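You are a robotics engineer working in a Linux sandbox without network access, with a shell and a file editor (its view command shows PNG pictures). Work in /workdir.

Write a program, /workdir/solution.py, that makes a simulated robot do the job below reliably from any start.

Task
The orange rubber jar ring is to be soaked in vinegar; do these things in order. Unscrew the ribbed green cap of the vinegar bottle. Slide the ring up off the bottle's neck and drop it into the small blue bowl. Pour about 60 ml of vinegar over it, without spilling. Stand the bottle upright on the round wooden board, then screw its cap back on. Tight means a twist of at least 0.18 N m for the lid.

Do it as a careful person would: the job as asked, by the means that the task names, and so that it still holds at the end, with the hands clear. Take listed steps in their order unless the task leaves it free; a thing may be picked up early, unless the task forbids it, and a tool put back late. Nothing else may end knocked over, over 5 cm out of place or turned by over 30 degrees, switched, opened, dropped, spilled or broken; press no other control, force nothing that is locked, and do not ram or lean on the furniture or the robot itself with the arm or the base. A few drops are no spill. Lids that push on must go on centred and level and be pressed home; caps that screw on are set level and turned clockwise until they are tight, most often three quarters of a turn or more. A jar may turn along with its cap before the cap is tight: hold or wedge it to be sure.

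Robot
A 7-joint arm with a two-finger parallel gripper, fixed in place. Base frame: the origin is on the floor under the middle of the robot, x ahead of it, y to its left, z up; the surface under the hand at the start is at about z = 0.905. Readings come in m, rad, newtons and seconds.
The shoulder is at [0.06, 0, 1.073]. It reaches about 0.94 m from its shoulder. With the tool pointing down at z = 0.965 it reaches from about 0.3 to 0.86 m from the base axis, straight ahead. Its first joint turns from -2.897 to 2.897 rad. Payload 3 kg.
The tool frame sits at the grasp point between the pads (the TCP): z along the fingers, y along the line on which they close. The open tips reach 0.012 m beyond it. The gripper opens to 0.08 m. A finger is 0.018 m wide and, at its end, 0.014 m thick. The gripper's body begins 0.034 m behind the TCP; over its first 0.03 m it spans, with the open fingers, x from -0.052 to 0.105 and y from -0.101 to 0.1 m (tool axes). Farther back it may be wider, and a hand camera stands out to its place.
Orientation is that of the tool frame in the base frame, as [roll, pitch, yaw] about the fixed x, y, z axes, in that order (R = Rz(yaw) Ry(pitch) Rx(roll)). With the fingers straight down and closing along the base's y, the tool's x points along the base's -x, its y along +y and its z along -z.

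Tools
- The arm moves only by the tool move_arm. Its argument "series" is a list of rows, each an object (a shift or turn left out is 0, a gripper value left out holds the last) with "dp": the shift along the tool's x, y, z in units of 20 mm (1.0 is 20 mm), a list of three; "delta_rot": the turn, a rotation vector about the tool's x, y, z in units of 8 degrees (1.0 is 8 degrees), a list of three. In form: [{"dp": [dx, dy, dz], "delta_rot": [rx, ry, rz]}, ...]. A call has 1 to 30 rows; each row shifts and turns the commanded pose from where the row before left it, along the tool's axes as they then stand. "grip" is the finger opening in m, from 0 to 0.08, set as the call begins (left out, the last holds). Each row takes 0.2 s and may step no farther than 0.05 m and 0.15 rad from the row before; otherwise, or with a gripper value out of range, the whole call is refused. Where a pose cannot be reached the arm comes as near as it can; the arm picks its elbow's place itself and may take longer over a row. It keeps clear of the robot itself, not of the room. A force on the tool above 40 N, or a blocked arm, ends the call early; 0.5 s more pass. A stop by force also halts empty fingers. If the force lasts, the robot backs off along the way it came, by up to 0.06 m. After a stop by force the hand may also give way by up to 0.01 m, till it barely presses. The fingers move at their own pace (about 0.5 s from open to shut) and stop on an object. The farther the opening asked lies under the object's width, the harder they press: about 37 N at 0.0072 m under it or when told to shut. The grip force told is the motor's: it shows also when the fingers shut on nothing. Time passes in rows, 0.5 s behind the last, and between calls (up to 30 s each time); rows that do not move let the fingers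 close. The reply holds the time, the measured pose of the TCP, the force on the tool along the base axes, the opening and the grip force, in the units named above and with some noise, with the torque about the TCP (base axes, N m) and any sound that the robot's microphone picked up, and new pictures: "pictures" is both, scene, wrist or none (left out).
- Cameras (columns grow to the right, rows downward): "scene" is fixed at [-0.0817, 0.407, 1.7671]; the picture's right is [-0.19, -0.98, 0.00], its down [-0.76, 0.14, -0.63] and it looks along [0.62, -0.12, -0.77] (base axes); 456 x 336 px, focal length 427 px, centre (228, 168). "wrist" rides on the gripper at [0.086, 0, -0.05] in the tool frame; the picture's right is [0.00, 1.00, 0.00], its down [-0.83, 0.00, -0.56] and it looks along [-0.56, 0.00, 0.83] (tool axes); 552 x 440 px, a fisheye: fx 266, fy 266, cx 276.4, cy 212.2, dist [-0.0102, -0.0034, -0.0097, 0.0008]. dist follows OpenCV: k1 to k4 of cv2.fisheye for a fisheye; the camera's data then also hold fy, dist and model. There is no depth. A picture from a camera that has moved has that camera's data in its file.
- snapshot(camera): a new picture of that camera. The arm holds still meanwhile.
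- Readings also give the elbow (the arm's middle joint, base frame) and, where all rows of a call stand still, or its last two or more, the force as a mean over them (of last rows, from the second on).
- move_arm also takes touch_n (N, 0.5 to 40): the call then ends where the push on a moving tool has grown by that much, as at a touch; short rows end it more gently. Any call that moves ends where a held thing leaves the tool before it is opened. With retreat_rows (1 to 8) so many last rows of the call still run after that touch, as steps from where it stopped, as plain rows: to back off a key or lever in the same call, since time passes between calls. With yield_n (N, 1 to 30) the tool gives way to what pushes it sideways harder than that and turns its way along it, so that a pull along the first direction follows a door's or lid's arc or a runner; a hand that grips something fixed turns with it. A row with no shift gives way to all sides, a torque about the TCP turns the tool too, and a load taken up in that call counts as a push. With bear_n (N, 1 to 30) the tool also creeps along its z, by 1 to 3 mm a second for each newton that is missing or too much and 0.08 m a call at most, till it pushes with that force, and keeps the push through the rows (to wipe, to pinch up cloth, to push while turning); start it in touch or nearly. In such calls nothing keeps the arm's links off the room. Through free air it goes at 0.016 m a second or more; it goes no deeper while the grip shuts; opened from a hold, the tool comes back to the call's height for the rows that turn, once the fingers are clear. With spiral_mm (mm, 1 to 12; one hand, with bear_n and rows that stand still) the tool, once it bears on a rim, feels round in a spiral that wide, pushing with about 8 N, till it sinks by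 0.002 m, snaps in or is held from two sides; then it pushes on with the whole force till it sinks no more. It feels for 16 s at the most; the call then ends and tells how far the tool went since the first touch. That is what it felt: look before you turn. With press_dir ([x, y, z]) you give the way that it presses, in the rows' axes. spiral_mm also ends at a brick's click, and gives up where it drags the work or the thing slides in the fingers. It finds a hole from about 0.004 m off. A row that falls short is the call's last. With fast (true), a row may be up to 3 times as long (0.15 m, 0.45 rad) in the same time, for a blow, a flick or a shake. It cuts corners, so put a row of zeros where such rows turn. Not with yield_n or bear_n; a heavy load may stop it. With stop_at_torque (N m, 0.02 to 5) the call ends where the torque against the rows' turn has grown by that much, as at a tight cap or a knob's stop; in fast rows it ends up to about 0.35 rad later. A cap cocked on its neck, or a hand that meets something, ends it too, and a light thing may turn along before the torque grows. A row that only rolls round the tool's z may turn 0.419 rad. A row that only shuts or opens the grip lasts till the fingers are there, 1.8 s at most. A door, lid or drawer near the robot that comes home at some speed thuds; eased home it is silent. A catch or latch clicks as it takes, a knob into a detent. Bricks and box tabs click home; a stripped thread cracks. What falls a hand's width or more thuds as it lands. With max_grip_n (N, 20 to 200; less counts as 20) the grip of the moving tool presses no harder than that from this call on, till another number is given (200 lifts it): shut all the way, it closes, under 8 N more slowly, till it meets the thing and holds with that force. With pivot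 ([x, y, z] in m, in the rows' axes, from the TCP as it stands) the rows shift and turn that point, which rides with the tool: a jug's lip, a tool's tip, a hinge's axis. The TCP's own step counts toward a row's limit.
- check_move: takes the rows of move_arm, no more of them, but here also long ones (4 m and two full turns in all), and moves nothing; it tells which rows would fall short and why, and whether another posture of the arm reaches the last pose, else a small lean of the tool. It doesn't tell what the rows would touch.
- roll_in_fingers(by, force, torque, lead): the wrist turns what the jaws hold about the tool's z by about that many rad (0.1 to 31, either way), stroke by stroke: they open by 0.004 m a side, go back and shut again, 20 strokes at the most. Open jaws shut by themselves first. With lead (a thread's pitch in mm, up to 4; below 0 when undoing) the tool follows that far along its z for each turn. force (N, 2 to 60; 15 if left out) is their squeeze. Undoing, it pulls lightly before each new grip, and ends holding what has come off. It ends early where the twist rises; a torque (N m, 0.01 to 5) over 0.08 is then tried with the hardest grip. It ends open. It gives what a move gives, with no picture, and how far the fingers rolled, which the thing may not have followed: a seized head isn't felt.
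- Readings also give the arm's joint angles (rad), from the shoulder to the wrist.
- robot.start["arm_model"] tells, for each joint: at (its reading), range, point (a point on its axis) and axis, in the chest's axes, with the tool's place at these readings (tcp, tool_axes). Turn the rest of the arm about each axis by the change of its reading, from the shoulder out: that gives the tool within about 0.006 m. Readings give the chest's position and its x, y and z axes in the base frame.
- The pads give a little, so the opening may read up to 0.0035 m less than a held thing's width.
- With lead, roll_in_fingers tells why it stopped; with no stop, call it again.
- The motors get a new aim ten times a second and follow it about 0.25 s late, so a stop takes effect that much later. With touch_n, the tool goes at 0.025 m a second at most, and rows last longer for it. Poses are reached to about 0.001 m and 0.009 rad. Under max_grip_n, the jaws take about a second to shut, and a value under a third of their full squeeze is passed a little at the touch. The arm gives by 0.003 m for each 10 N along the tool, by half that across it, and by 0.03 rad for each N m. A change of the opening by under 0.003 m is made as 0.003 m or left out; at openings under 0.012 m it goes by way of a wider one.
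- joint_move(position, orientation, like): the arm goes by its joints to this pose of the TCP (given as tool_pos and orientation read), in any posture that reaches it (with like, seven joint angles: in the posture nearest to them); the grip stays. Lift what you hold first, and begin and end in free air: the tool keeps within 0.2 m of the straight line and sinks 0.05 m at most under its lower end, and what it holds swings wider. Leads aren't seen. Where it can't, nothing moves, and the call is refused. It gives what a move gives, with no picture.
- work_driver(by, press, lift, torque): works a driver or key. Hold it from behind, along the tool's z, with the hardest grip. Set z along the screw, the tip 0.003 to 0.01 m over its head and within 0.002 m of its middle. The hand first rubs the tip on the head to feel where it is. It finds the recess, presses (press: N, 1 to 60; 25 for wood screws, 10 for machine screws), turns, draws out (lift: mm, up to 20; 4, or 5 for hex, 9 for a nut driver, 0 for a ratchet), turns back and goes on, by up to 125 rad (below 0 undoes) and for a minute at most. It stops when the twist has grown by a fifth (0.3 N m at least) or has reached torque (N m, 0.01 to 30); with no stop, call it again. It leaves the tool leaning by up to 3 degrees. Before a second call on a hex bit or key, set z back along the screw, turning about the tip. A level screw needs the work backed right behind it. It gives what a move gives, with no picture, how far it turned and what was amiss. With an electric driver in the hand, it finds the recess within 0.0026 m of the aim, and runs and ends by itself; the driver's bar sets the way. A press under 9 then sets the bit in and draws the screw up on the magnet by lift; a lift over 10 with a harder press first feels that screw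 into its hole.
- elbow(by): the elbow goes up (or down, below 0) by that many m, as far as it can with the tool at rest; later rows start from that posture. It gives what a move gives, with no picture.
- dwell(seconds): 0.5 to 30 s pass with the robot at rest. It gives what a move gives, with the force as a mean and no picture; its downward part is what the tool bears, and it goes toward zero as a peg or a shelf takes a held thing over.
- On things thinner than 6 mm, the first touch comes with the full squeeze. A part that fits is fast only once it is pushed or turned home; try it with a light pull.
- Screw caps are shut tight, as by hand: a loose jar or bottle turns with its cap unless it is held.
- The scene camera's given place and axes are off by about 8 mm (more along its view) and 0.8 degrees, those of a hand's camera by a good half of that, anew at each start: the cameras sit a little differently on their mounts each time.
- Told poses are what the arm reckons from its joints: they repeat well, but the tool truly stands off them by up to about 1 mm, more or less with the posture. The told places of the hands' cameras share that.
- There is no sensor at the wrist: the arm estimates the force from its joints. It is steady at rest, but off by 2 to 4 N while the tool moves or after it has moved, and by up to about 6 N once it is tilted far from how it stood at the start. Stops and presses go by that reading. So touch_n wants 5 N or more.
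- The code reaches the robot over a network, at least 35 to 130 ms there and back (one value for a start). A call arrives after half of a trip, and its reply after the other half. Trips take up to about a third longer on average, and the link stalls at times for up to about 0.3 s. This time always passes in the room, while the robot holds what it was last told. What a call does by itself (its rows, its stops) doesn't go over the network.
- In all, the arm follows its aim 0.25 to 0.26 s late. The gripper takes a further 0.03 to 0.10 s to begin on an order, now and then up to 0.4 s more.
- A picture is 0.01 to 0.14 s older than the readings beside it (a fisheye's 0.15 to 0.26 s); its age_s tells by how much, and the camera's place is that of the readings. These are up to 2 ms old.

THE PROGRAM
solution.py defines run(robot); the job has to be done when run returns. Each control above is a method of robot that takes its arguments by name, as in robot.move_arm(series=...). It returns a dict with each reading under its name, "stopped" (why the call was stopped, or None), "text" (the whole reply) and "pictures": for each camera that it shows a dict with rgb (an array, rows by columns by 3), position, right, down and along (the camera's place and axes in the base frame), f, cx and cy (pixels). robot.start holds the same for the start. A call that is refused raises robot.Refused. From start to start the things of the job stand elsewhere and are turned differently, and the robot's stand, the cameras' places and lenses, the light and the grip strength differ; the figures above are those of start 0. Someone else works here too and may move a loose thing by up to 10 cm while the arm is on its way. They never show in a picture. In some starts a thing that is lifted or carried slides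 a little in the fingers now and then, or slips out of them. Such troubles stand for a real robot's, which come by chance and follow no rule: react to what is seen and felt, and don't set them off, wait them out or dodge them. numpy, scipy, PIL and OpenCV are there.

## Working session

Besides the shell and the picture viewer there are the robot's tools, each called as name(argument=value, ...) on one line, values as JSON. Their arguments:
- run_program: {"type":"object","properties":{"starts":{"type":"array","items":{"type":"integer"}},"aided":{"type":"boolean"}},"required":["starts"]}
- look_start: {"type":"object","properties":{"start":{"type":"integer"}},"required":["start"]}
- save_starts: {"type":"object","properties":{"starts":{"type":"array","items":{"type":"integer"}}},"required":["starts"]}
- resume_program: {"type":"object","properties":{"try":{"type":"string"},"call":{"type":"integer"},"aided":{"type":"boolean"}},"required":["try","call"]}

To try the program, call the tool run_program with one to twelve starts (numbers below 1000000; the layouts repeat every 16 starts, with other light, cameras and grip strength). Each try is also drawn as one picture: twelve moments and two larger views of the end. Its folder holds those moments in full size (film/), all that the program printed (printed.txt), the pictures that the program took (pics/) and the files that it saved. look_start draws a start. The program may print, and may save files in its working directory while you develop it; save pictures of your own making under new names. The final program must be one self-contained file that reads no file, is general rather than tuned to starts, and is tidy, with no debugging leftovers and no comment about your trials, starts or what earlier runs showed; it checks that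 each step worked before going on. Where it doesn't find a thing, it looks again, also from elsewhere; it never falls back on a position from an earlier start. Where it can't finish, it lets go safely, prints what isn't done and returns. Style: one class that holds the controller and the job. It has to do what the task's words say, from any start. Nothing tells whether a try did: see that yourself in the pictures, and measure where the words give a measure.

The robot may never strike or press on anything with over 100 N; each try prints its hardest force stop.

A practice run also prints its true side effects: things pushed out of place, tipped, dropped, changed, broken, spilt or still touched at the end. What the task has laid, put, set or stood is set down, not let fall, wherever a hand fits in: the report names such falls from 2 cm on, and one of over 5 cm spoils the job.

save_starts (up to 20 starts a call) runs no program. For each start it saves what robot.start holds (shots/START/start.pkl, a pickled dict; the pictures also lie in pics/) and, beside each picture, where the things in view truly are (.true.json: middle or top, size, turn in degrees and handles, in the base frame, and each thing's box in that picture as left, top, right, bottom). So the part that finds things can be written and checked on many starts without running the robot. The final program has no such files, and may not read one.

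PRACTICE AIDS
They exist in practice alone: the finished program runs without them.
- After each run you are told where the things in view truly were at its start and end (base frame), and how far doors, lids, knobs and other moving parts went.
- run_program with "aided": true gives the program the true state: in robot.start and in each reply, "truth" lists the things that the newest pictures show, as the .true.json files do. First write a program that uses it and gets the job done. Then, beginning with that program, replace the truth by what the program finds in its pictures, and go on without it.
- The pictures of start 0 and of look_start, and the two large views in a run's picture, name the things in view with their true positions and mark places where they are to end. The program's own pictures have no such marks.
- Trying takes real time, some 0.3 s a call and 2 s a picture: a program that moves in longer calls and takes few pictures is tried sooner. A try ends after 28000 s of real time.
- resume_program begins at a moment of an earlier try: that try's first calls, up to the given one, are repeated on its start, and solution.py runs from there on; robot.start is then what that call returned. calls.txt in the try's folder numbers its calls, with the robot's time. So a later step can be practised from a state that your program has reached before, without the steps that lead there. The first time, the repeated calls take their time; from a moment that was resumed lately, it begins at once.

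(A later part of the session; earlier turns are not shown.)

```bash
cd /workdir; cat src/d_truth.py src/e_job.py src/f_tail.py src/z_dev.py dev/build.sh; cat /tmp/x_survey.py
```

```text
    def survey(self):
        T = self.robot.truth
        self.bottle = at(T['condiment bottle']['centre'], self.table)
        self.bowl = at(T['small bowl']['centre'], self.table)
        self.board = at(T['round cheese board']['centre'], self.table)
        self.views = [self.reply['pictures']['wrist']]
        middle = (self.bottle + self.bowl + self.board) / 3
        bearing = self.bearing(middle)
        hover = at(self.shoulder + way(bearing) * np.clip(apart(middle, self.shoulder), 0.45, 0.58), self.table + 0.38)
        paths = [[(hover, attitude(bearing + (start + k * 70) * DEG, 0)) for k in range(4)] for start in range(-180, 180, 15)]
        path = paths[self.travel(paths)]
        for p, r in path:
            self.go(p, r, swing=0.4)
            self.views.append(self.look())

    def see(self, name, picture):
        key = {'bottle': 'condiment bottle', 'bowl': 'small bowl', 'board': 'round cheese board', 'cap': 'lid'}[name]
        now = {t['name']: t for t in self.robot.calls[-1][2].get('truth') or []}
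        if key not in now:
            self.log('not in view', name)
        t = self.robot.truth[key]
        setattr(self, name, at(t['centre'], getattr(self, name)[2]))
        return True

    def search(self, name):
        raise RuntimeError('lost ' + name)

    def bottle_stayed(self, picture):
        return self.robot.truth['condiment bottle']['centre'][2] < self.bottle[2] + 0.13

    def free_spots(self):
        things = np.array([self.bottle, self.bowl, self.board])
        spots = []
        for a in np.arange(0, 1.01, 0.1):
            for b in np.arange(0, 1.01 - a, 0.1):
                for out in (0, 0.05, 0.1, 0.15):
                    s = np.array([a, b, 1 - a - b]) @ things
                    s = s + out * way(self.bearing(s))
                    gap = min(apart(s, t) - r for t, r in zip(things, (0.06, 0.08, 0.08)))
                    spots.append((-min(gap, 0.12) + 0.5 * max(0, apart(s, self.shoulder) - 0.7) + 0.1 * out, s))
        return [s for _, s in sorted(spots, key=lambda x: x[0])[:20]]

    # ------------------------------------------------------------------ coming to things

    def come_to(self, name, paths_at, meant, near=0.015):
        """Goes to the start of the best path at a thing and looks at it; follows it if it has been moved.

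        Gives the path's index and the path, set right by the look.
        """
        for _ in range(6):
            place = getattr(self, name)
            index = self.travel(paths_at(place), meant)
            if index is None:
                raise RuntimeError(f'no way to get at the {name}')
            if not self.see(name, self.look()):
                self.search(name)
            elif apart(getattr(self, name), place) < near:
                return index, paths_at(getattr(self, name))[index]
        raise RuntimeError(f'the {name} does not stay where it was seen')

    def side_headings(self, place):
        return self.bearing(place) + np.radians([s * a for s in (1, -1) for a in range(20, 121, 10)])

    # ------------------------------------------------------------------ the cap

    @staticmethod
    def cap_hold(tilt):
        """How far over the cap's lower edge the tool point lies when the finger tips end just above that edge."""
        return 0.012 * np.cos(tilt) + 0.009 * np.sin(tilt) + 0.0025

    def twist_paths(self, place, lean, sense):
        """Strokes about the bottle's axis, counter-clockwise for sense 1, each begun from above the cap."""
        tilt, roll, stroke = lean
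        centre = place + UP * (CAP_SEAT + self.cap_hold(tilt))
        middles = self.bearing(place) + np.radians(np.arange(-40, 41, 5) if tilt else np.arange(-180, 180, 15))
        paths = []
        for middle in middles:
            rs = [attitude(middle + sense * share * stroke, tilt, roll) for share in np.linspace(-0.5, 0.5, 9)]
            paths.append([(centre + 0.06 * UP - 0.05 * np.sin(tilt) * way(middle - sense * stroke / 2), rs[0]),
                          (centre + 0.03 * UP, rs[0])] + [(centre, r) for r in rs])
        return paths

    def twist_lean(self, place, sense):
        """The most upright way of holding the cap (tilt, roll, stroke) that the arm has room for."""
        leans = [(tilt * DEG, roll * DEG, stroke * DEG) for tilt, roll, stroke in (
            (0, 0, 200), (10, 180, 140), (18, 180, 130), (18, 180, 100), (30, 0, 100), (38, 0, 100), (38, 0, 80),
            (45, 0, 80), (45, 0, 60), (45, 0, 45))]
        costs = []
        for lean in leans:
            ranked = self.rate(self.twist_paths(place, lean, sense), ('bottle',))
            costs.append(ranked[0][0] if ranked else np.inf)
            if costs[-1] < 1.25:
                break
        if not np.isfinite(min(costs)):
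            raise RuntimeError('the cap is out of reach')
        return leans[int(np.argmin(costs))]

    def bear(self, angle, newtons, row, wait=0, **options):
        """Presses straight down and turns the hand about the upright through the tool point."""
        p, r = self.aim
        count = max(1, int(np.ceil(abs(angle) / row)))
        poses = [(p, r)] * wait + [(p, turn(UP * angle * k / count) @ r) for k in range(1, count + 1)]
        push = -r.T @ self.give(r) @ UP
        before = self.r
        whole = self.follow(poses, bear_n=newtons, press_dir=(push / np.linalg.norm(push)).tolist(), **options)
        return angle if whole else unturn(self.r @ before.T)[2]

    def twist_felt(self):
        """The torque on the hand about the upright, from the one joint that measures it well."""
        return float(np.dot(self.reply['torque'], self.r[:, 2]) / self.r[2, 2])

    def new_grip(self, centre, r):
        """Lets go of the cap, swings back to the start of the stroke and takes the cap again."""
        self.go(self.p, grip=CAP_R * 2 + 0.02)
        angle = np.arctan2(*(r @ self.aim[1].T)[[1, 0], 0])
        return angle

    def swing_back(self, centre, angle, tilt):
        """Lets go of the cap and swings the hand back by angle about the bottle's axis."""
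        self.go(self.p, grip=0.054)
        r, count = self.aim[1], int(np.ceil(abs(angle) / (0.14 if tilt else 0.4)))
        self.go(centre)
        self.follow([(centre, turn(UP * angle * k / count) @ r) for k in range(1, count + 1)])
        self.go_exactly(centre)

    def pinch_cap(self):
        if abs(self.grip(0.0) - 2 * CAP_R) > 0.004:
            self.grip(0.08)
            return False
        return True

    def uncap(self):
        for _ in range(4):
            self.lean = tilt, _, stroke = self.twist_lean(self.bottle, 1)
            _, path = self.come_to('bottle', lambda place: self.twist_paths(place, self.lean, 1), ('bottle',))
            centre = path[2][0]
            self.go(*path[1])
            self.go_exactly(centre)
            free, turned = 0.0, 0.0
            while self.pinch_cap():
                done = 0.0
                while done < stroke - 0.01 and free < 375 * DEG:
                    tight = free < 30 * DEG
                    angle = min(stroke - done, 35 * DEG if tight else 375 * DEG - free + 0.01)
                    self.bear(angle, 30 if tight else 10, (6 if tight or tilt else 16) * DEG, wait=0 if done else 3)
                    done += angle
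                    free = free + angle if -self.twist_felt() < 0.22 or not tight else 0.0
                    self.log('unscrew', np.degrees([done, free]), self.twist_felt())
                turned += done
                if free >= 375 * DEG or turned > 1100 * DEG:
                    break
                centre = at(centre, self.p[2])
                self.swing_back(centre, -done, tilt)
            else:
                self.go(*path[0])
                continue
            self.go(self.p)
            self.go(self.aim[0] + 0.03 * UP, step=0.006)
            if self.bottle_stayed(self.look()):
                self.held = 'cap'
                self.go(self.aim[0] + 0.04 * UP - 0.04 * way(self.bearing(self.p)))
                return
            self.go(self.aim[0] - 0.035 * UP, touch_n=8)
            self.grip(0.08)
            self.go(self.aim[0] + 0.06 * UP)
        raise RuntimeError('the cap did not come off')

    def cap_paths(self, place, lean):
        """Ways down to a cap that lies on the table."""
        tilt, roll, _ = lean
        centre = at(place, self.table + self.cap_hold(tilt))
        return [[(centre + UP * rise, attitude(heading, tilt, roll)) for rise in (0.09, 0.045, 0.0)]
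                for heading in self.bearing(place) + np.radians(np.arange(-180, 180, 20))]

    def park_cap(self):
        for spot in self.free_spots():
            paths = self.cap_paths(spot, self.lean)
            index = self.travel(paths, ('table',))
            if index is not None:
                break
        else:
            raise RuntimeError('no free place for the cap')
        self.look()
        down = paths[index][-1][0]
        self.go(down + 0.012 * UP, step=0.02)
        self.go(down - 0.012 * UP, touch_n=6)
        self.grip(0.06)
        self.held, self.cap = None, at(self.p, self.table)
        self.go(*paths[index][0], grip=0.08)
        self.see('cap', self.look())

    def fetch_cap(self):
        for _ in range(4):
            _, path = self.come_to('cap', lambda place: self.cap_paths(place, self.lean), ('cap', 'table'))
            self.go(*path[1])
            self.go_exactly(*path[2])
            taken = self.pinch_cap()
            self.go(*path[0], step=0.02)
            if taken and self.width > CAP_R:
                self.held, self.cap = 'cap', None
                return
        raise RuntimeError('could not pick up the cap')

    def recap(self):
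        self.lean = tilt, _, stroke = self.twist_lean(self.bottle, -1)
        self.fetch_cap()
        _, path = self.come_to('bottle', lambda place: self.twist_paths(place, self.lean, -1), ('bottle',))
        centre = path[2][0]
        self.go_exactly(*path[1])
        self.look()
        self.go_exactly(centre + 0.018 * UP)
        self.go(centre - 0.004 * UP, touch_n=6)
        self.log('seated', self.p - centre)
        self.held = None
        turned = 0.0
        while True:
            done = 0.0
            while done < stroke - 0.01:
                angle = min(stroke - done, 35 * DEG)
                self.bear(-angle, 10 if turned + done < 130 * DEG else 28, 6 * DEG, wait=0 if done else 3)
                done += angle
                self.look()
                self.log('screw', np.degrees(turned + done), self.twist_felt(), self.p - centre)
            turned += done
            if turned > 470 * DEG:
                break
            self.swing_back(at(centre, self.p[2]), done, tilt)
            self.pinch_cap()
        self.go(self.p, grip=0.08)
        self.go(self.aim[0] + 0.05 * UP - 0.04 * way(self.bearing(self.p)))
        self.look()

    # ------------------------------------------------------------------ the ring

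    def side_paths(self, place, height, lift):
        """Level ways in to the bottle's axis at this height and up again, each begun with a look from above."""
        centre = place + UP * height
        paths = []
        for heading in self.side_headings(place):
            back = centre - 0.085 * way(heading)
            stations = (at(back, place[2] + 0.27), at(back, place[2] + 0.2), back, centre - GRASP_BACK * way(heading),
                        centre + UP * lift / 2, centre + UP * lift)
            paths.append([(p, attitude(heading, 90 * DEG)) for p in stations])
        return paths

    def take_ring(self):
        _, path = self.come_to('bottle', lambda place: self.side_paths(place, RING_SEAT - 0.001, 0.13), ('bottle',))
        self.go(*path[2])
        self.look()
        centre = self.bottle + UP * (RING_SEAT - 0.001)
        self.go_exactly(centre)
        self.grip(0.039)
        self.log('ring gripped')
        for height, step in ((BOTTLE_H - 0.012, 0.01), (BOTTLE_H + 0.012, 0.004), (BOTTLE_H + 0.07, 0.012)):
            for _ in range(3):
                if self.go(self.bottle + UP * height, step=step):
                    break
            self.look()
            self.log('ring up')
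        self.held = 'ring'

    def drop_ring(self):
        def paths_at(place):
            return [[(at(place + 0.008 * way(heading), self.table + height), attitude(heading, 45 * DEG))
                     for height in (0.22, 0.15, 0.085)] for heading in np.radians(np.arange(-180, 180, 15))]
        _, path = self.come_to('bowl', paths_at, ('bowl',))
        self.go(*path[2], step=0.025)
        self.grip(0.07)
        self.held = None
        self.go(*path[0], grip=0.08)
        self.look()
        self.log('ring dropped')

    # ------------------------------------------------------------------ the bottle

    def pour_paths(self, place):
        """Rolls that tip the held bottle's mouth over the bowl, in either sense and from every side."""
        paths = []
        for sense in (1, -1):
            for heading in self.side_headings(place):
                hand = at(place + 0.132 * sense * way(heading + 90 * DEG) - GRASP_BACK * way(heading),
                          self.table + 0.125)
                paths.append([(hand + UP * 0.07 * max(0, 1 - tip / 60), attitude(heading, 90 * DEG, sense * tip * DEG))
                              for tip in (0, 20, 40, 60, 80, 98)])
        return paths

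    def stand_paths(self, place):
        """Ways to set the held bottle down at a place and draw the hand away."""
        paths = []
        for heading in self.side_headings(place):
            hand = place + UP * GRASP_H - GRASP_BACK * way(heading)
            back = hand - 0.085 * way(heading)
            paths.append([(p, attitude(heading, 90 * DEG)) for p in (hand + 0.07 * UP, hand, back, back + 0.15 * UP)])
        return paths

    def board_top(self):
        return self.board + UP * BOARD_H

    def grasp_side(self):
        """The side (1 or -1) from which the hand holds the bottle best all the way: taking, pouring and standing."""
        costs = {1: 0.0, -1: 0.0}
        for paths, meant, held in ((self.side_paths(self.bottle, GRASP_H, 0.08), ('bottle',), None),
                                   (self.pour_paths(self.bowl), ('bowl',), 'bottle'),
                                   (self.stand_paths(self.board_top()), ('board', 'table'), 'bottle')):
            self.held = held
            ranked = self.rate(paths, meant)
            for side in costs:
                costs[side] += min([cost for cost, _, q, _ in ranked if side * q[4] > 0.5], default=100.0)
        self.held = None
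        self.log('sides', costs)
        return min(costs, key=costs.get)

    def take_bottle(self):
        side = self.grasp_side()
        def paths_at(place):
            paths = self.side_paths(place, GRASP_H, 0.08)
            return paths[:len(paths) // 2] if side > 0 else paths[len(paths) // 2:]
        _, path = self.come_to('bottle', paths_at, ('bottle',))
        self.go(*path[2])
        self.look()
        self.go_exactly(*path[3])
        self.grip(0.0)
        self.held = 'bottle'
        self.look()
        self.go(self.aim[0] + 0.08 * UP, step=0.016)
        self.look()
        self.log('bottle up')

    def weigh(self):
        reply = self.note(self.robot.dwell(seconds=0.5))
        return reply['clock'], np.array(reply['mean force'])

    def pour(self):
        index, path = self.come_to_bowl()
        self.follow([pose for a, b in zip(path[:3], path[1:4]) for pose in between(a, b, 0.03, 0.12)])
        self.look()
        hand, r60 = path[3]
        sense = np.sign(unturn(r60.T @ path[4][1])[2])
        tip, rate, last = 60.0, 0.0, None
        while tip < 97:
            tip += 7 if tip < 66 else 3 if rate < 1.0 else 1.5
            self.go(hand, r60 @ turn([0, 0, sense * (tip - 60) * DEG]))
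            clock, force = self.weigh()
            first = True
            while True:
                clock2, force2 = self.weigh()
                new = (force2[2] - force[2]) / NEWTON_PER_ML / (clock2 - clock)
                new = new if new > 1.5 or self.poured > 0 else 0.0
                if first and last is not None:
                    self.poured += (clock - last) * (0.35 * rate + 0.65 * new)
                self.poured += new * (clock2 - clock)
                rate, clock, force, first, last = new, clock2, force2, False, clock2
                self.log('pour', tip, force, round(rate, 1), round(self.poured, 1))
                if self.poured + rate * 1.5 > WANTED_ML or rate < 3.5:
                    break
            if self.poured + rate * 1.5 > WANTED_ML:
                break
        self.go(hand, r60)
        self.poured += rate * 1.0
        self.look()
        self.follow([pose for a, b in zip(path[3:0:-1], path[2::-1]) for pose in between(a, b, 0.03, 0.14)])
        self.look()
        self.log('poured', self.poured)

    def come_to_bowl(self):
        paths = self.pour_paths(self.bowl)
        index = self.travel(paths, ('bowl',))
        if index is None:
            raise RuntimeError('no way to pour into the bowl')
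        self.see('bowl', self.look())
        return index, self.pour_paths(self.bowl)[index]

    def stand_bottle(self):
        paths = self.stand_paths(self.board_top())
        index = self.travel(paths, ('board', 'table'))
        if index is None:
            raise RuntimeError('no way to stand the bottle on the board')
        self.see('board', self.look())
        path = self.stand_paths(self.board_top())[index]
        self.go(path[1][0] + 0.02 * UP, step=0.02)
        self.go(path[1][0] - 0.01 * UP, touch_n=8)
        self.log('stood', self.p - path[1][0])
        self.grip(0.08)
        self.held, self.bottle = None, self.board_top()
        self.go(*path[2], step=0.02)
        self.go(*path[3])
        self.see('bottle', self.look())

    def check_bowl(self):
        paths = [[(at(self.bowl - 0.0 * way(heading), self.table + 0.2), attitude(heading, 30 * DEG))]
                 for heading in np.radians(np.arange(-180, 180, 15))]
        self.travel(paths)
        self.look()

    def work(self):
        self.survey()
        self.uncap()
        self.park_cap()
        self.take_ring()
        self.drop_ring()
        self.take_bottle()
        self.pour()
        self.stand_bottle()
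        self.check_bowl()
        self.recap()


def run(robot):
    Job(robot).work()


import pickle, time as _time, traceback
np.set_printoptions(precision=4, suppress=True, linewidth=220)


class Spy:
    def __init__(s, robot):
        s.r, s.start, s.truth, s.calls = robot, robot.start, {}, [('start', {}, robot.start)]
        s.take(robot.start)

    def take(s, o):
        for t in o.get('truth') or []:
            s.truth[t['name']] = t

    def __getattr__(s, name):
        if name == 'Refused':
            return s.r.Refused
        def call(**kw):
            o = getattr(s.r, name)(**kw)
            s.calls.append((name, kw, o)); s.take(o)
            extra = [l for l in o['text'].split('\n') if not l.startswith(('clock', 'tool_pos', 'orientation', 'ft_force', 'torque', 'grip_width', 'grasp_force', 'joint', 'elbow', 'chest', 'stops so far', 'mean force', 'truth', 'picture'))]
            extra = [l[:260] for l in extra if l.strip() and '.png' not in l and l != 'taken']
            if extra: print('   [%d] %s %s' % (len(s.calls) - 1, name, ' | '.join(extra)))
            return o
        return call


def _log(self, tag, *more):
    o = self.reply
    T = self.robot.truth
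    seen = {t['name'] for t in self.robot.calls[-1][2].get('truth') or []}
    tr = ' '.join('%s%s y%d t%d' % (n[:3], T[n]['centre'], T[n]['yaw'], T[n]['tilt']) for n in ('condiment bottle', 'lid', 'rubber jar seal') if n in seen)
    print('[%d] %.1fs %s' % (len(self.robot.calls) - 1, o['clock'], tag), *more, '| p', self.p, 'F', o['ft_force'], 'T', o['torque'], 'w', o['grip_width'], o['grasp_force'], tr, flush=True)


Job.log = _log


def _wrap(name):
    inner = getattr(Job, name)
    def outer(self, *a, **k):
        self.log('>> ' + name, self.q.round(2))
        return inner(self, *a, **k)
    setattr(Job, name, outer)


for _n in STEPS:
    _wrap(_n)
_run = run


def run(robot):
    spy = Spy(robot)
    try:
        _run(spy)
    except Exception:
        traceback.print_exc()
    finally:
        pickle.dump(spy.calls, open('calls.pkl', 'wb'))
#!/bin/bash
# build.sh vision-file job-file [extra]
cd /workdir/src
{ cat a_head.py b_motion.py c_plan.py $1 $2 f_tail.py; echo "STEPS='${STEPS:-survey uncap park_cap take_ring drop_ring take_bottle pour stand_bottle check_bowl recap}'.split()"; cat $3 z_dev.py; } > ../solution.py
python3 -m py_compile ../solution.py

def _work(self):
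    T = self.robot.truth
    self.bottle = at(T['condiment bottle']['centre'], self.table)
    self.bowl = at(T['small bowl']['centre'], self.table)
    self.board = at(T['round cheese board']['centre'], self.table)
    middle = (self.bottle + self.bowl + self.board) / 3
    bearing = self.bearing(middle)
    hover = at(self.shoulder + way(bearing) * 0.52, self.table + 0.36)
    for tilt, side in [(0, 90), (0, 0), (0, -90)] + [(30, s) for s in range(-80, 101, 36)]:
        if self.travel([[(hover, attitude(bearing + side * DEG, tilt * DEG, np.pi))]]) is not None:
            self.look()
        else:
            print('skip', tilt, side)
    self.lean = self.twist_lean(self.bottle, 1)
    paths = self.twist_paths(self.bottle, self.lean, 1)
    path = paths[self.travel(paths, ('bottle',))]
    self.look()
    self.go(*path[1])
    self.look()
    self.go(path[1][0], path[6][1])
    self.look()
    self.go(path[1][0], path[10][1])
    self.look()
    self.go(path[1][0], path[6][1])
    self.go_exactly(path[2][0])
    self.look()
    self.log('end', np.degrees(self.lean))
Job.work = _work
```

```bash
cd /workdir; cat dev/vis.py dev/data.py dev/show.sh dev/mont.py dev/fake.py dev/t_det.py dev/t_cap.py dev/t_tall.py; ls runs; ls runs/014_start1 runs/014_start1/pics | head -80
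```

```text
"""Loads the sources for offline vision work."""
import sys,glob; sys.path.insert(0,'/workdir/dev')
from data import *
from mont import mont
import kin
src=''.join(open(f).read() for f in ['/workdir/src/a_head.py','/workdir/src/b_motion.py','/workdir/src/c_plan.py']+sorted(glob.glob('/workdir/src/d[0-9]_*.py')))
exec(compile(src,'src','exec'),globals())
open('/tmp/src.py','w').write(src)
np.set_printoptions(precision=4,suppress=True,linewidth=200)
class R0:
    def __init__(s,start): s.start=start
def job(run):
    C=calls(run); j=Job(R0(C[0][2])); out=[]
    for i,cam,p,t,last in pics(run):
        j.note(last)
        out.append((i,cam,j.tagged(p) if cam=='wrist' else p,t))
    return j,out
import pickle, numpy as np, glob
def calls(run): return pickle.load(open(f'/workdir/runs/{run}/calls.pkl','rb'))
def pics(run):
    """(call index, picture, truth dict, last readings)"""
    out=[]; last=None
    for i,(n,kw,o) in enumerate(calls(run)):
        if 'tool_pos' in o: last=o
        for cam,p in (o.get('pictures') or {}).items():
            out.append((i,cam,p,{t['name']:t for t in o.get('truth') or []},last))
    return out
#!/bin/bash
# show.sh run-dir [grep pattern] [width]
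sed -E -e 's/([0-9]\.[0-9]{3})[0-9]{3,}/\1/g' -e 's/ +/ /g' /workdir/runs/$1/printed.txt | grep -E "${2:-.}" | cut -c1-${3:-260}
import sys,cv2,numpy as np
def mont(files,out,cols=3,scale=1.0,crop=None):
    ims=[]
    for f in files:
        im=cv2.imread(f) if isinstance(f,str) else f
        if crop: im=im[crop[1]:crop[3],crop[0]:crop[2]]
        im=cv2.resize(im,None,fx=scale,fy=scale,interpolation=cv2.INTER_CUBIC if scale>1 else cv2.INTER_AREA)
        if isinstance(f,str): cv2.putText(im,'/'.join(f.split('/')[-3::2]).replace('.png',''),(3,14),0,0.45,(0,255,255),1)
        ims.append(im)
    h=max(i.shape[0] for i in ims); w=max(i.shape[1] for i in ims)
    M=np.zeros((h*((len(ims)+cols-1)//cols),w*cols,3),np.uint8)
    for k,i in enumerate(ims): M[k//cols*h:k//cols*h+i.shape[0],k%cols*w:k%cols*w+i.shape[1]]=i
    cv2.imwrite(out,M)
if __name__=='__main__':
    a=sys.argv; crop=None if a[4]=='-' else list(map(int,a[4].split(',')))
    mont(a[5:],a[1],int(a[2]),float(a[3]),crop)
"""Kinematic stand-in for the robot, to check plans offline."""
import sys,copy,time; sys.path.insert(0,'/workdir/dev')
from kin import load,truth
import numpy as np
ns={}; exec(open('/workdir/solution.py').read(),ns); globals().update(ns)
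class Fake:
    class Refused(Exception): pass
    def __init__(s,n,shift=None):
        s.start=load(n); s.T=copy.deepcopy(truth(n))
        for k in ('lid','rubber jar seal'): s.T.setdefault(k,dict(copy.deepcopy(s.T['condiment bottle']),name=k))
        if shift is not None:
            for k,d in shift.items():
                for kk in ([k] if k!='condiment bottle' else [k,'lid','rubber jar seal']): s.T[kk]['centre'][0]+=d[0]; s.T[kk]['centre'][1]+=d[1]
        s.start['truth']=list(s.T.values()); s.k=Job(s); s.q=s.k.q.copy(); s.p,s.R=s.k.p,s.k.r; s.t=0; s.w=0.08; s.job=None; s.fz=0
    def reply(s,stop=None,text=''):
        d=dict(s.start); d.update(stopped=stop,text=text,clock=round(s.t,1),tool_pos=s.p.tolist(),orientation=roll_pitch_yaw(s.R),ft_force=[0,0,0],torque=[0,0,0],grip_width=s.w); d['joint angles']=s.q.tolist(); d['truth']=list(s.T.values()); d['mean force']=[0,0,s.fz]
        return d
    def move_arm(s,series,grip=None,**kw):
        text=''
        if grip is not None:
            if grip==0: grip=0.031 if abs(s.R[2,2])>0.3 else 0.0635
            if grip>s.w and s.job.held=='cap': s.T['lid']['centre']=s.p.tolist()
            if grip>s.w and s.job.held=='bottle': s.T['condiment bottle']['centre']=s.p.tolist()
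            s.w=grip
        for r in series:
            dp=np.array(r['dp'])*0.02; w=np.array(r['delta_rot'])*8*DEG
            assert np.linalg.norm(dp)<=0.0501 and (np.linalg.norm(w)<=0.15 or (np.linalg.norm(w[:2])<1e-6 and abs(w[2])<=0.419 and np.linalg.norm(dp)<1e-9)),(dp,w)
            s.p=s.p+s.R@dp; s.R=s.R@turn(w); q,e,_=s.k.solve(s.q[None],s.p[None],s.R[None],6); s.q=q[0]; s.t+=0.2
            if e[0]>2e-3: text='out of reach %s %s'%(e,s.q)
        s.t+=0.55
        return s.reply(None,text)
    def joint_move(s,position,orientation,like):
        s.t+=1.5+1.6*np.abs(np.array(like)-s.q).max(); s.q=np.array(like); s.p=np.array(position); s.R=Rotation.from_euler('xyz',orientation).as_matrix()
        if V: print('      jump',s.p,s.q.round(2))
        return s.reply()
    def snapshot(s,camera): return {k:v for k,v in s.reply().items() if k in('pictures','truth','text','stopped')}
    def dwell(s,seconds):
        s.t+=seconds+0.55
        if s.R[2,0]<0.17: s.fz+=0.06
        return s.reply()
V=len(sys.argv)>1
if __name__=='__main__':
    if not V: Job.log=lambda *a: None
    for n in (map(int,sys.argv[1:]) if V else range(16)):
        f=Fake(n); j=Job(Spy(f)); f.job=j; t0=time.time()
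        try: j.work(); print(n,'ok',round(f.t),'cpu',round(time.time()-t0,1),np.degrees(j.lean),flush=True)
        except RuntimeError as e: print(n,'FAIL',e,round(f.t),flush=True)
from vis import *
import sys
cal=pickle.load(open('cal.pkl','rb'))
PARTS={'cap':('condiment bottle',0.226),'ring':('condiment bottle',RING_SEAT),'bowl':('small bowl',BOWL_H),'board':('round cheese board',BOARD_H)}
def rate(m,mid,reach,cell,true,tol):
    g=level_grid(at(mid,0),reach,cell); d=np.hypot(g[...,0]-true[0],g[...,1]-true[1])
    k=np.unravel_index(np.where(d<tol,m,-1).argmax(),m.shape); k2=np.unravel_index(np.where(d>0.05,m,-1).argmax(),m.shape)
    return '%.2f/%.2f %2.0f'%(m[k],m[k2],d[k]*1000)
if __name__=='__main__':
  S=[(s,kin.load(s),kin.truth(s)) for s in range(16)]+[(r[-2:],calls(r)[0][2],{t['name']:t for t in calls(r)[0][2]['truth']}) for r in cal]
  for s,st,T in S:
    j=Job(R0(st)); row=[]
    mid=np.array([0.55,0.2,0]); 
    for part,(key,h) in PARTS.items():
        m,sn=j.evidence(part,st['pictures']['scene'],at(mid,0.905+h),0.6,0.002)
        row.append(rate(m,mid,0.6,0.002,T[key]['centre'],0.035))
    if isinstance(s,str):
        j,P=job('015_start'+s); j.mount,j.table,_=cal['015_start'+s]
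        W=[p for i,c,p,t in P if c=='wrist'][:10]; row.append('||')
        for part,(key,h) in PARTS.items():
            m,sn=np.sum([j.evidence(part,p,at(mid,j.table+h),0.6,0.002) for p in W],0)
            row.append(rate(m/(sn+0.7),mid,0.6,0.002,T[key]['centre'],0.035))
    print('%2s'%s,' | '.join(row))
from vis import *
cal=pickle.load(open('cal.pkl','rb'))
A=[]
for run,(m,tb,_) in cal.items():
    j,P=job(run); j.mount=m; j.table=tb
    W=[(p,t) for i,c,p,t in P if c=='wrist']; j.tints(W[0][0])
    c=at(W[-1][1]['lid']['centre'],tb); row=[]; 
    for p,t in W[10:15]:
        q=c+[0.002,-0.002,0]
        for reach in (0.006,0.003):
            q,r,sc=j.outline(p,q,0.0158,(0.2145,0.2345),green_edge,reach,0.001)
        v=(c-j.eye(p)[0])*[1,1,0]; v/=np.linalg.norm(v)
        row.append([*(q-c)[:2]*1000,(q-c)@v*1000,r*1000,sc])
    A.append(row); print(run[-2:],j.wood[True],' | '.join('%5.1f %5.1f (%4.1f) r%.1f %.2f'%tuple(x) for x in row))
print(np.mean(A,0))
from vis import *
import time
cal=pickle.load(open('cal.pkl','rb')); ims=[]
for run,(m,tb,bare) in cal.items():
    j,P=job(run); j.mount=m; j.table=tb
    W=[p for i,c,p,t in P if c=='wrist']; t0=time.time()
    C=j.tall_things(W[4:10]); print(run,len(C),time.time()-t0)
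    g=level_grid(np.array([0.55,0.1,tb]),0.9,0.004)
    acc=np.zeros(g.shape); n=np.zeros(g.shape[:2])+1e-6
    for p in W[:10]:
        c,s=j.sample(p,g); acc+=c*s[...,None]; n+=s
    im=np.ascontiguousarray((acc/n[...,None])[...,::-1].astype(np.uint8))
    px=lambda p:(int((p[1]-0.1+0.9)/0.004),int((p[0]-0.55+0.9)/0.004))
    for p in bare[::3]: cv2.circle(im,px(p),1,(255,255,255),-1)
    for p in j.debug[::3]: cv2.circle(im,px(p),0,(255,0,0),-1)
    for p in C: cv2.circle(im,px(p),3,(0,int(np.clip((p[2]-1.0)*600,0,255)),255),-1)
    cv2.circle(im,px([0.06,0]),6,(0,255,0),2); cv2.putText(im,run[-2:],(4,20),0,0.7,(0,255,255),2)
    ims.append(im)
mont(ims,'/tmp/a.png',4,1)
002_start1
003_start1
004_start1
005_start1
006_start1
007_start1
008_start1
009_start17
009_start4
009_start9
010_start1
011_start1
012_start1
013_start1
013_start10
013_start12
013_start3
013_start4
013_start7
014_start1
014_start10
014_start12
014_start3
014_start4
014_start7
015_start16
015_start18
015_start19
015_start21
015_start22
015_start23
015_start24
015_start25
015_start26
015_start27
015_start29
015_start31
runs/014_start1:
calls.pkl
calls.txt
film
film.png
pics
printed.txt
solution.py

runs/014_start1/pics:
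000_scene.json
000_scene.png
000_wrist.json
000_wrist.png
003_wrist.json
003_wrist.png
005_wrist.json
005_wrist.png
008_wrist.json
008_wrist.png
010_wrist.json
010_wrist.png
013_wrist.json
013_wrist.png
031_wrist.json
031_wrist.png
036_wrist.json
036_wrist.png
041_wrist.json
041_wrist.png
045_wrist.json
045_wrist.png
047_wrist.json
047_wrist.png
052_wrist.json
052_wrist.png
056_wrist.json
056_wrist.png
058_wrist.json
058_wrist.png
062_wrist.json
062_wrist.png
066_wrist.json
066_wrist.png
070_wrist.json
070_wrist.png
072_wrist.json
072_wrist.png
076_wrist.json
076_wrist.png
078_wrist.json
078_wrist.png
081_wrist.json
081_wrist.png
083_wrist.json
083_wrist.png
130_wrist.json
130_wrist.png
132_wrist.json
132_wrist.png
135_wrist.json
135_wrist.png
142_wrist.json
142_wrist.png
145_wrist.json
145_wrist.png
147_wrist.json
147_wrist.png
156_wrist.json
156_wrist.png
158_wrist.json
158_wrist.png
163_wrist.json
163_wrist.png
166_wrist.json
166_wrist.png
168_wrist.json
168_wrist.png
170_wrist.json
170_wrist.png
```

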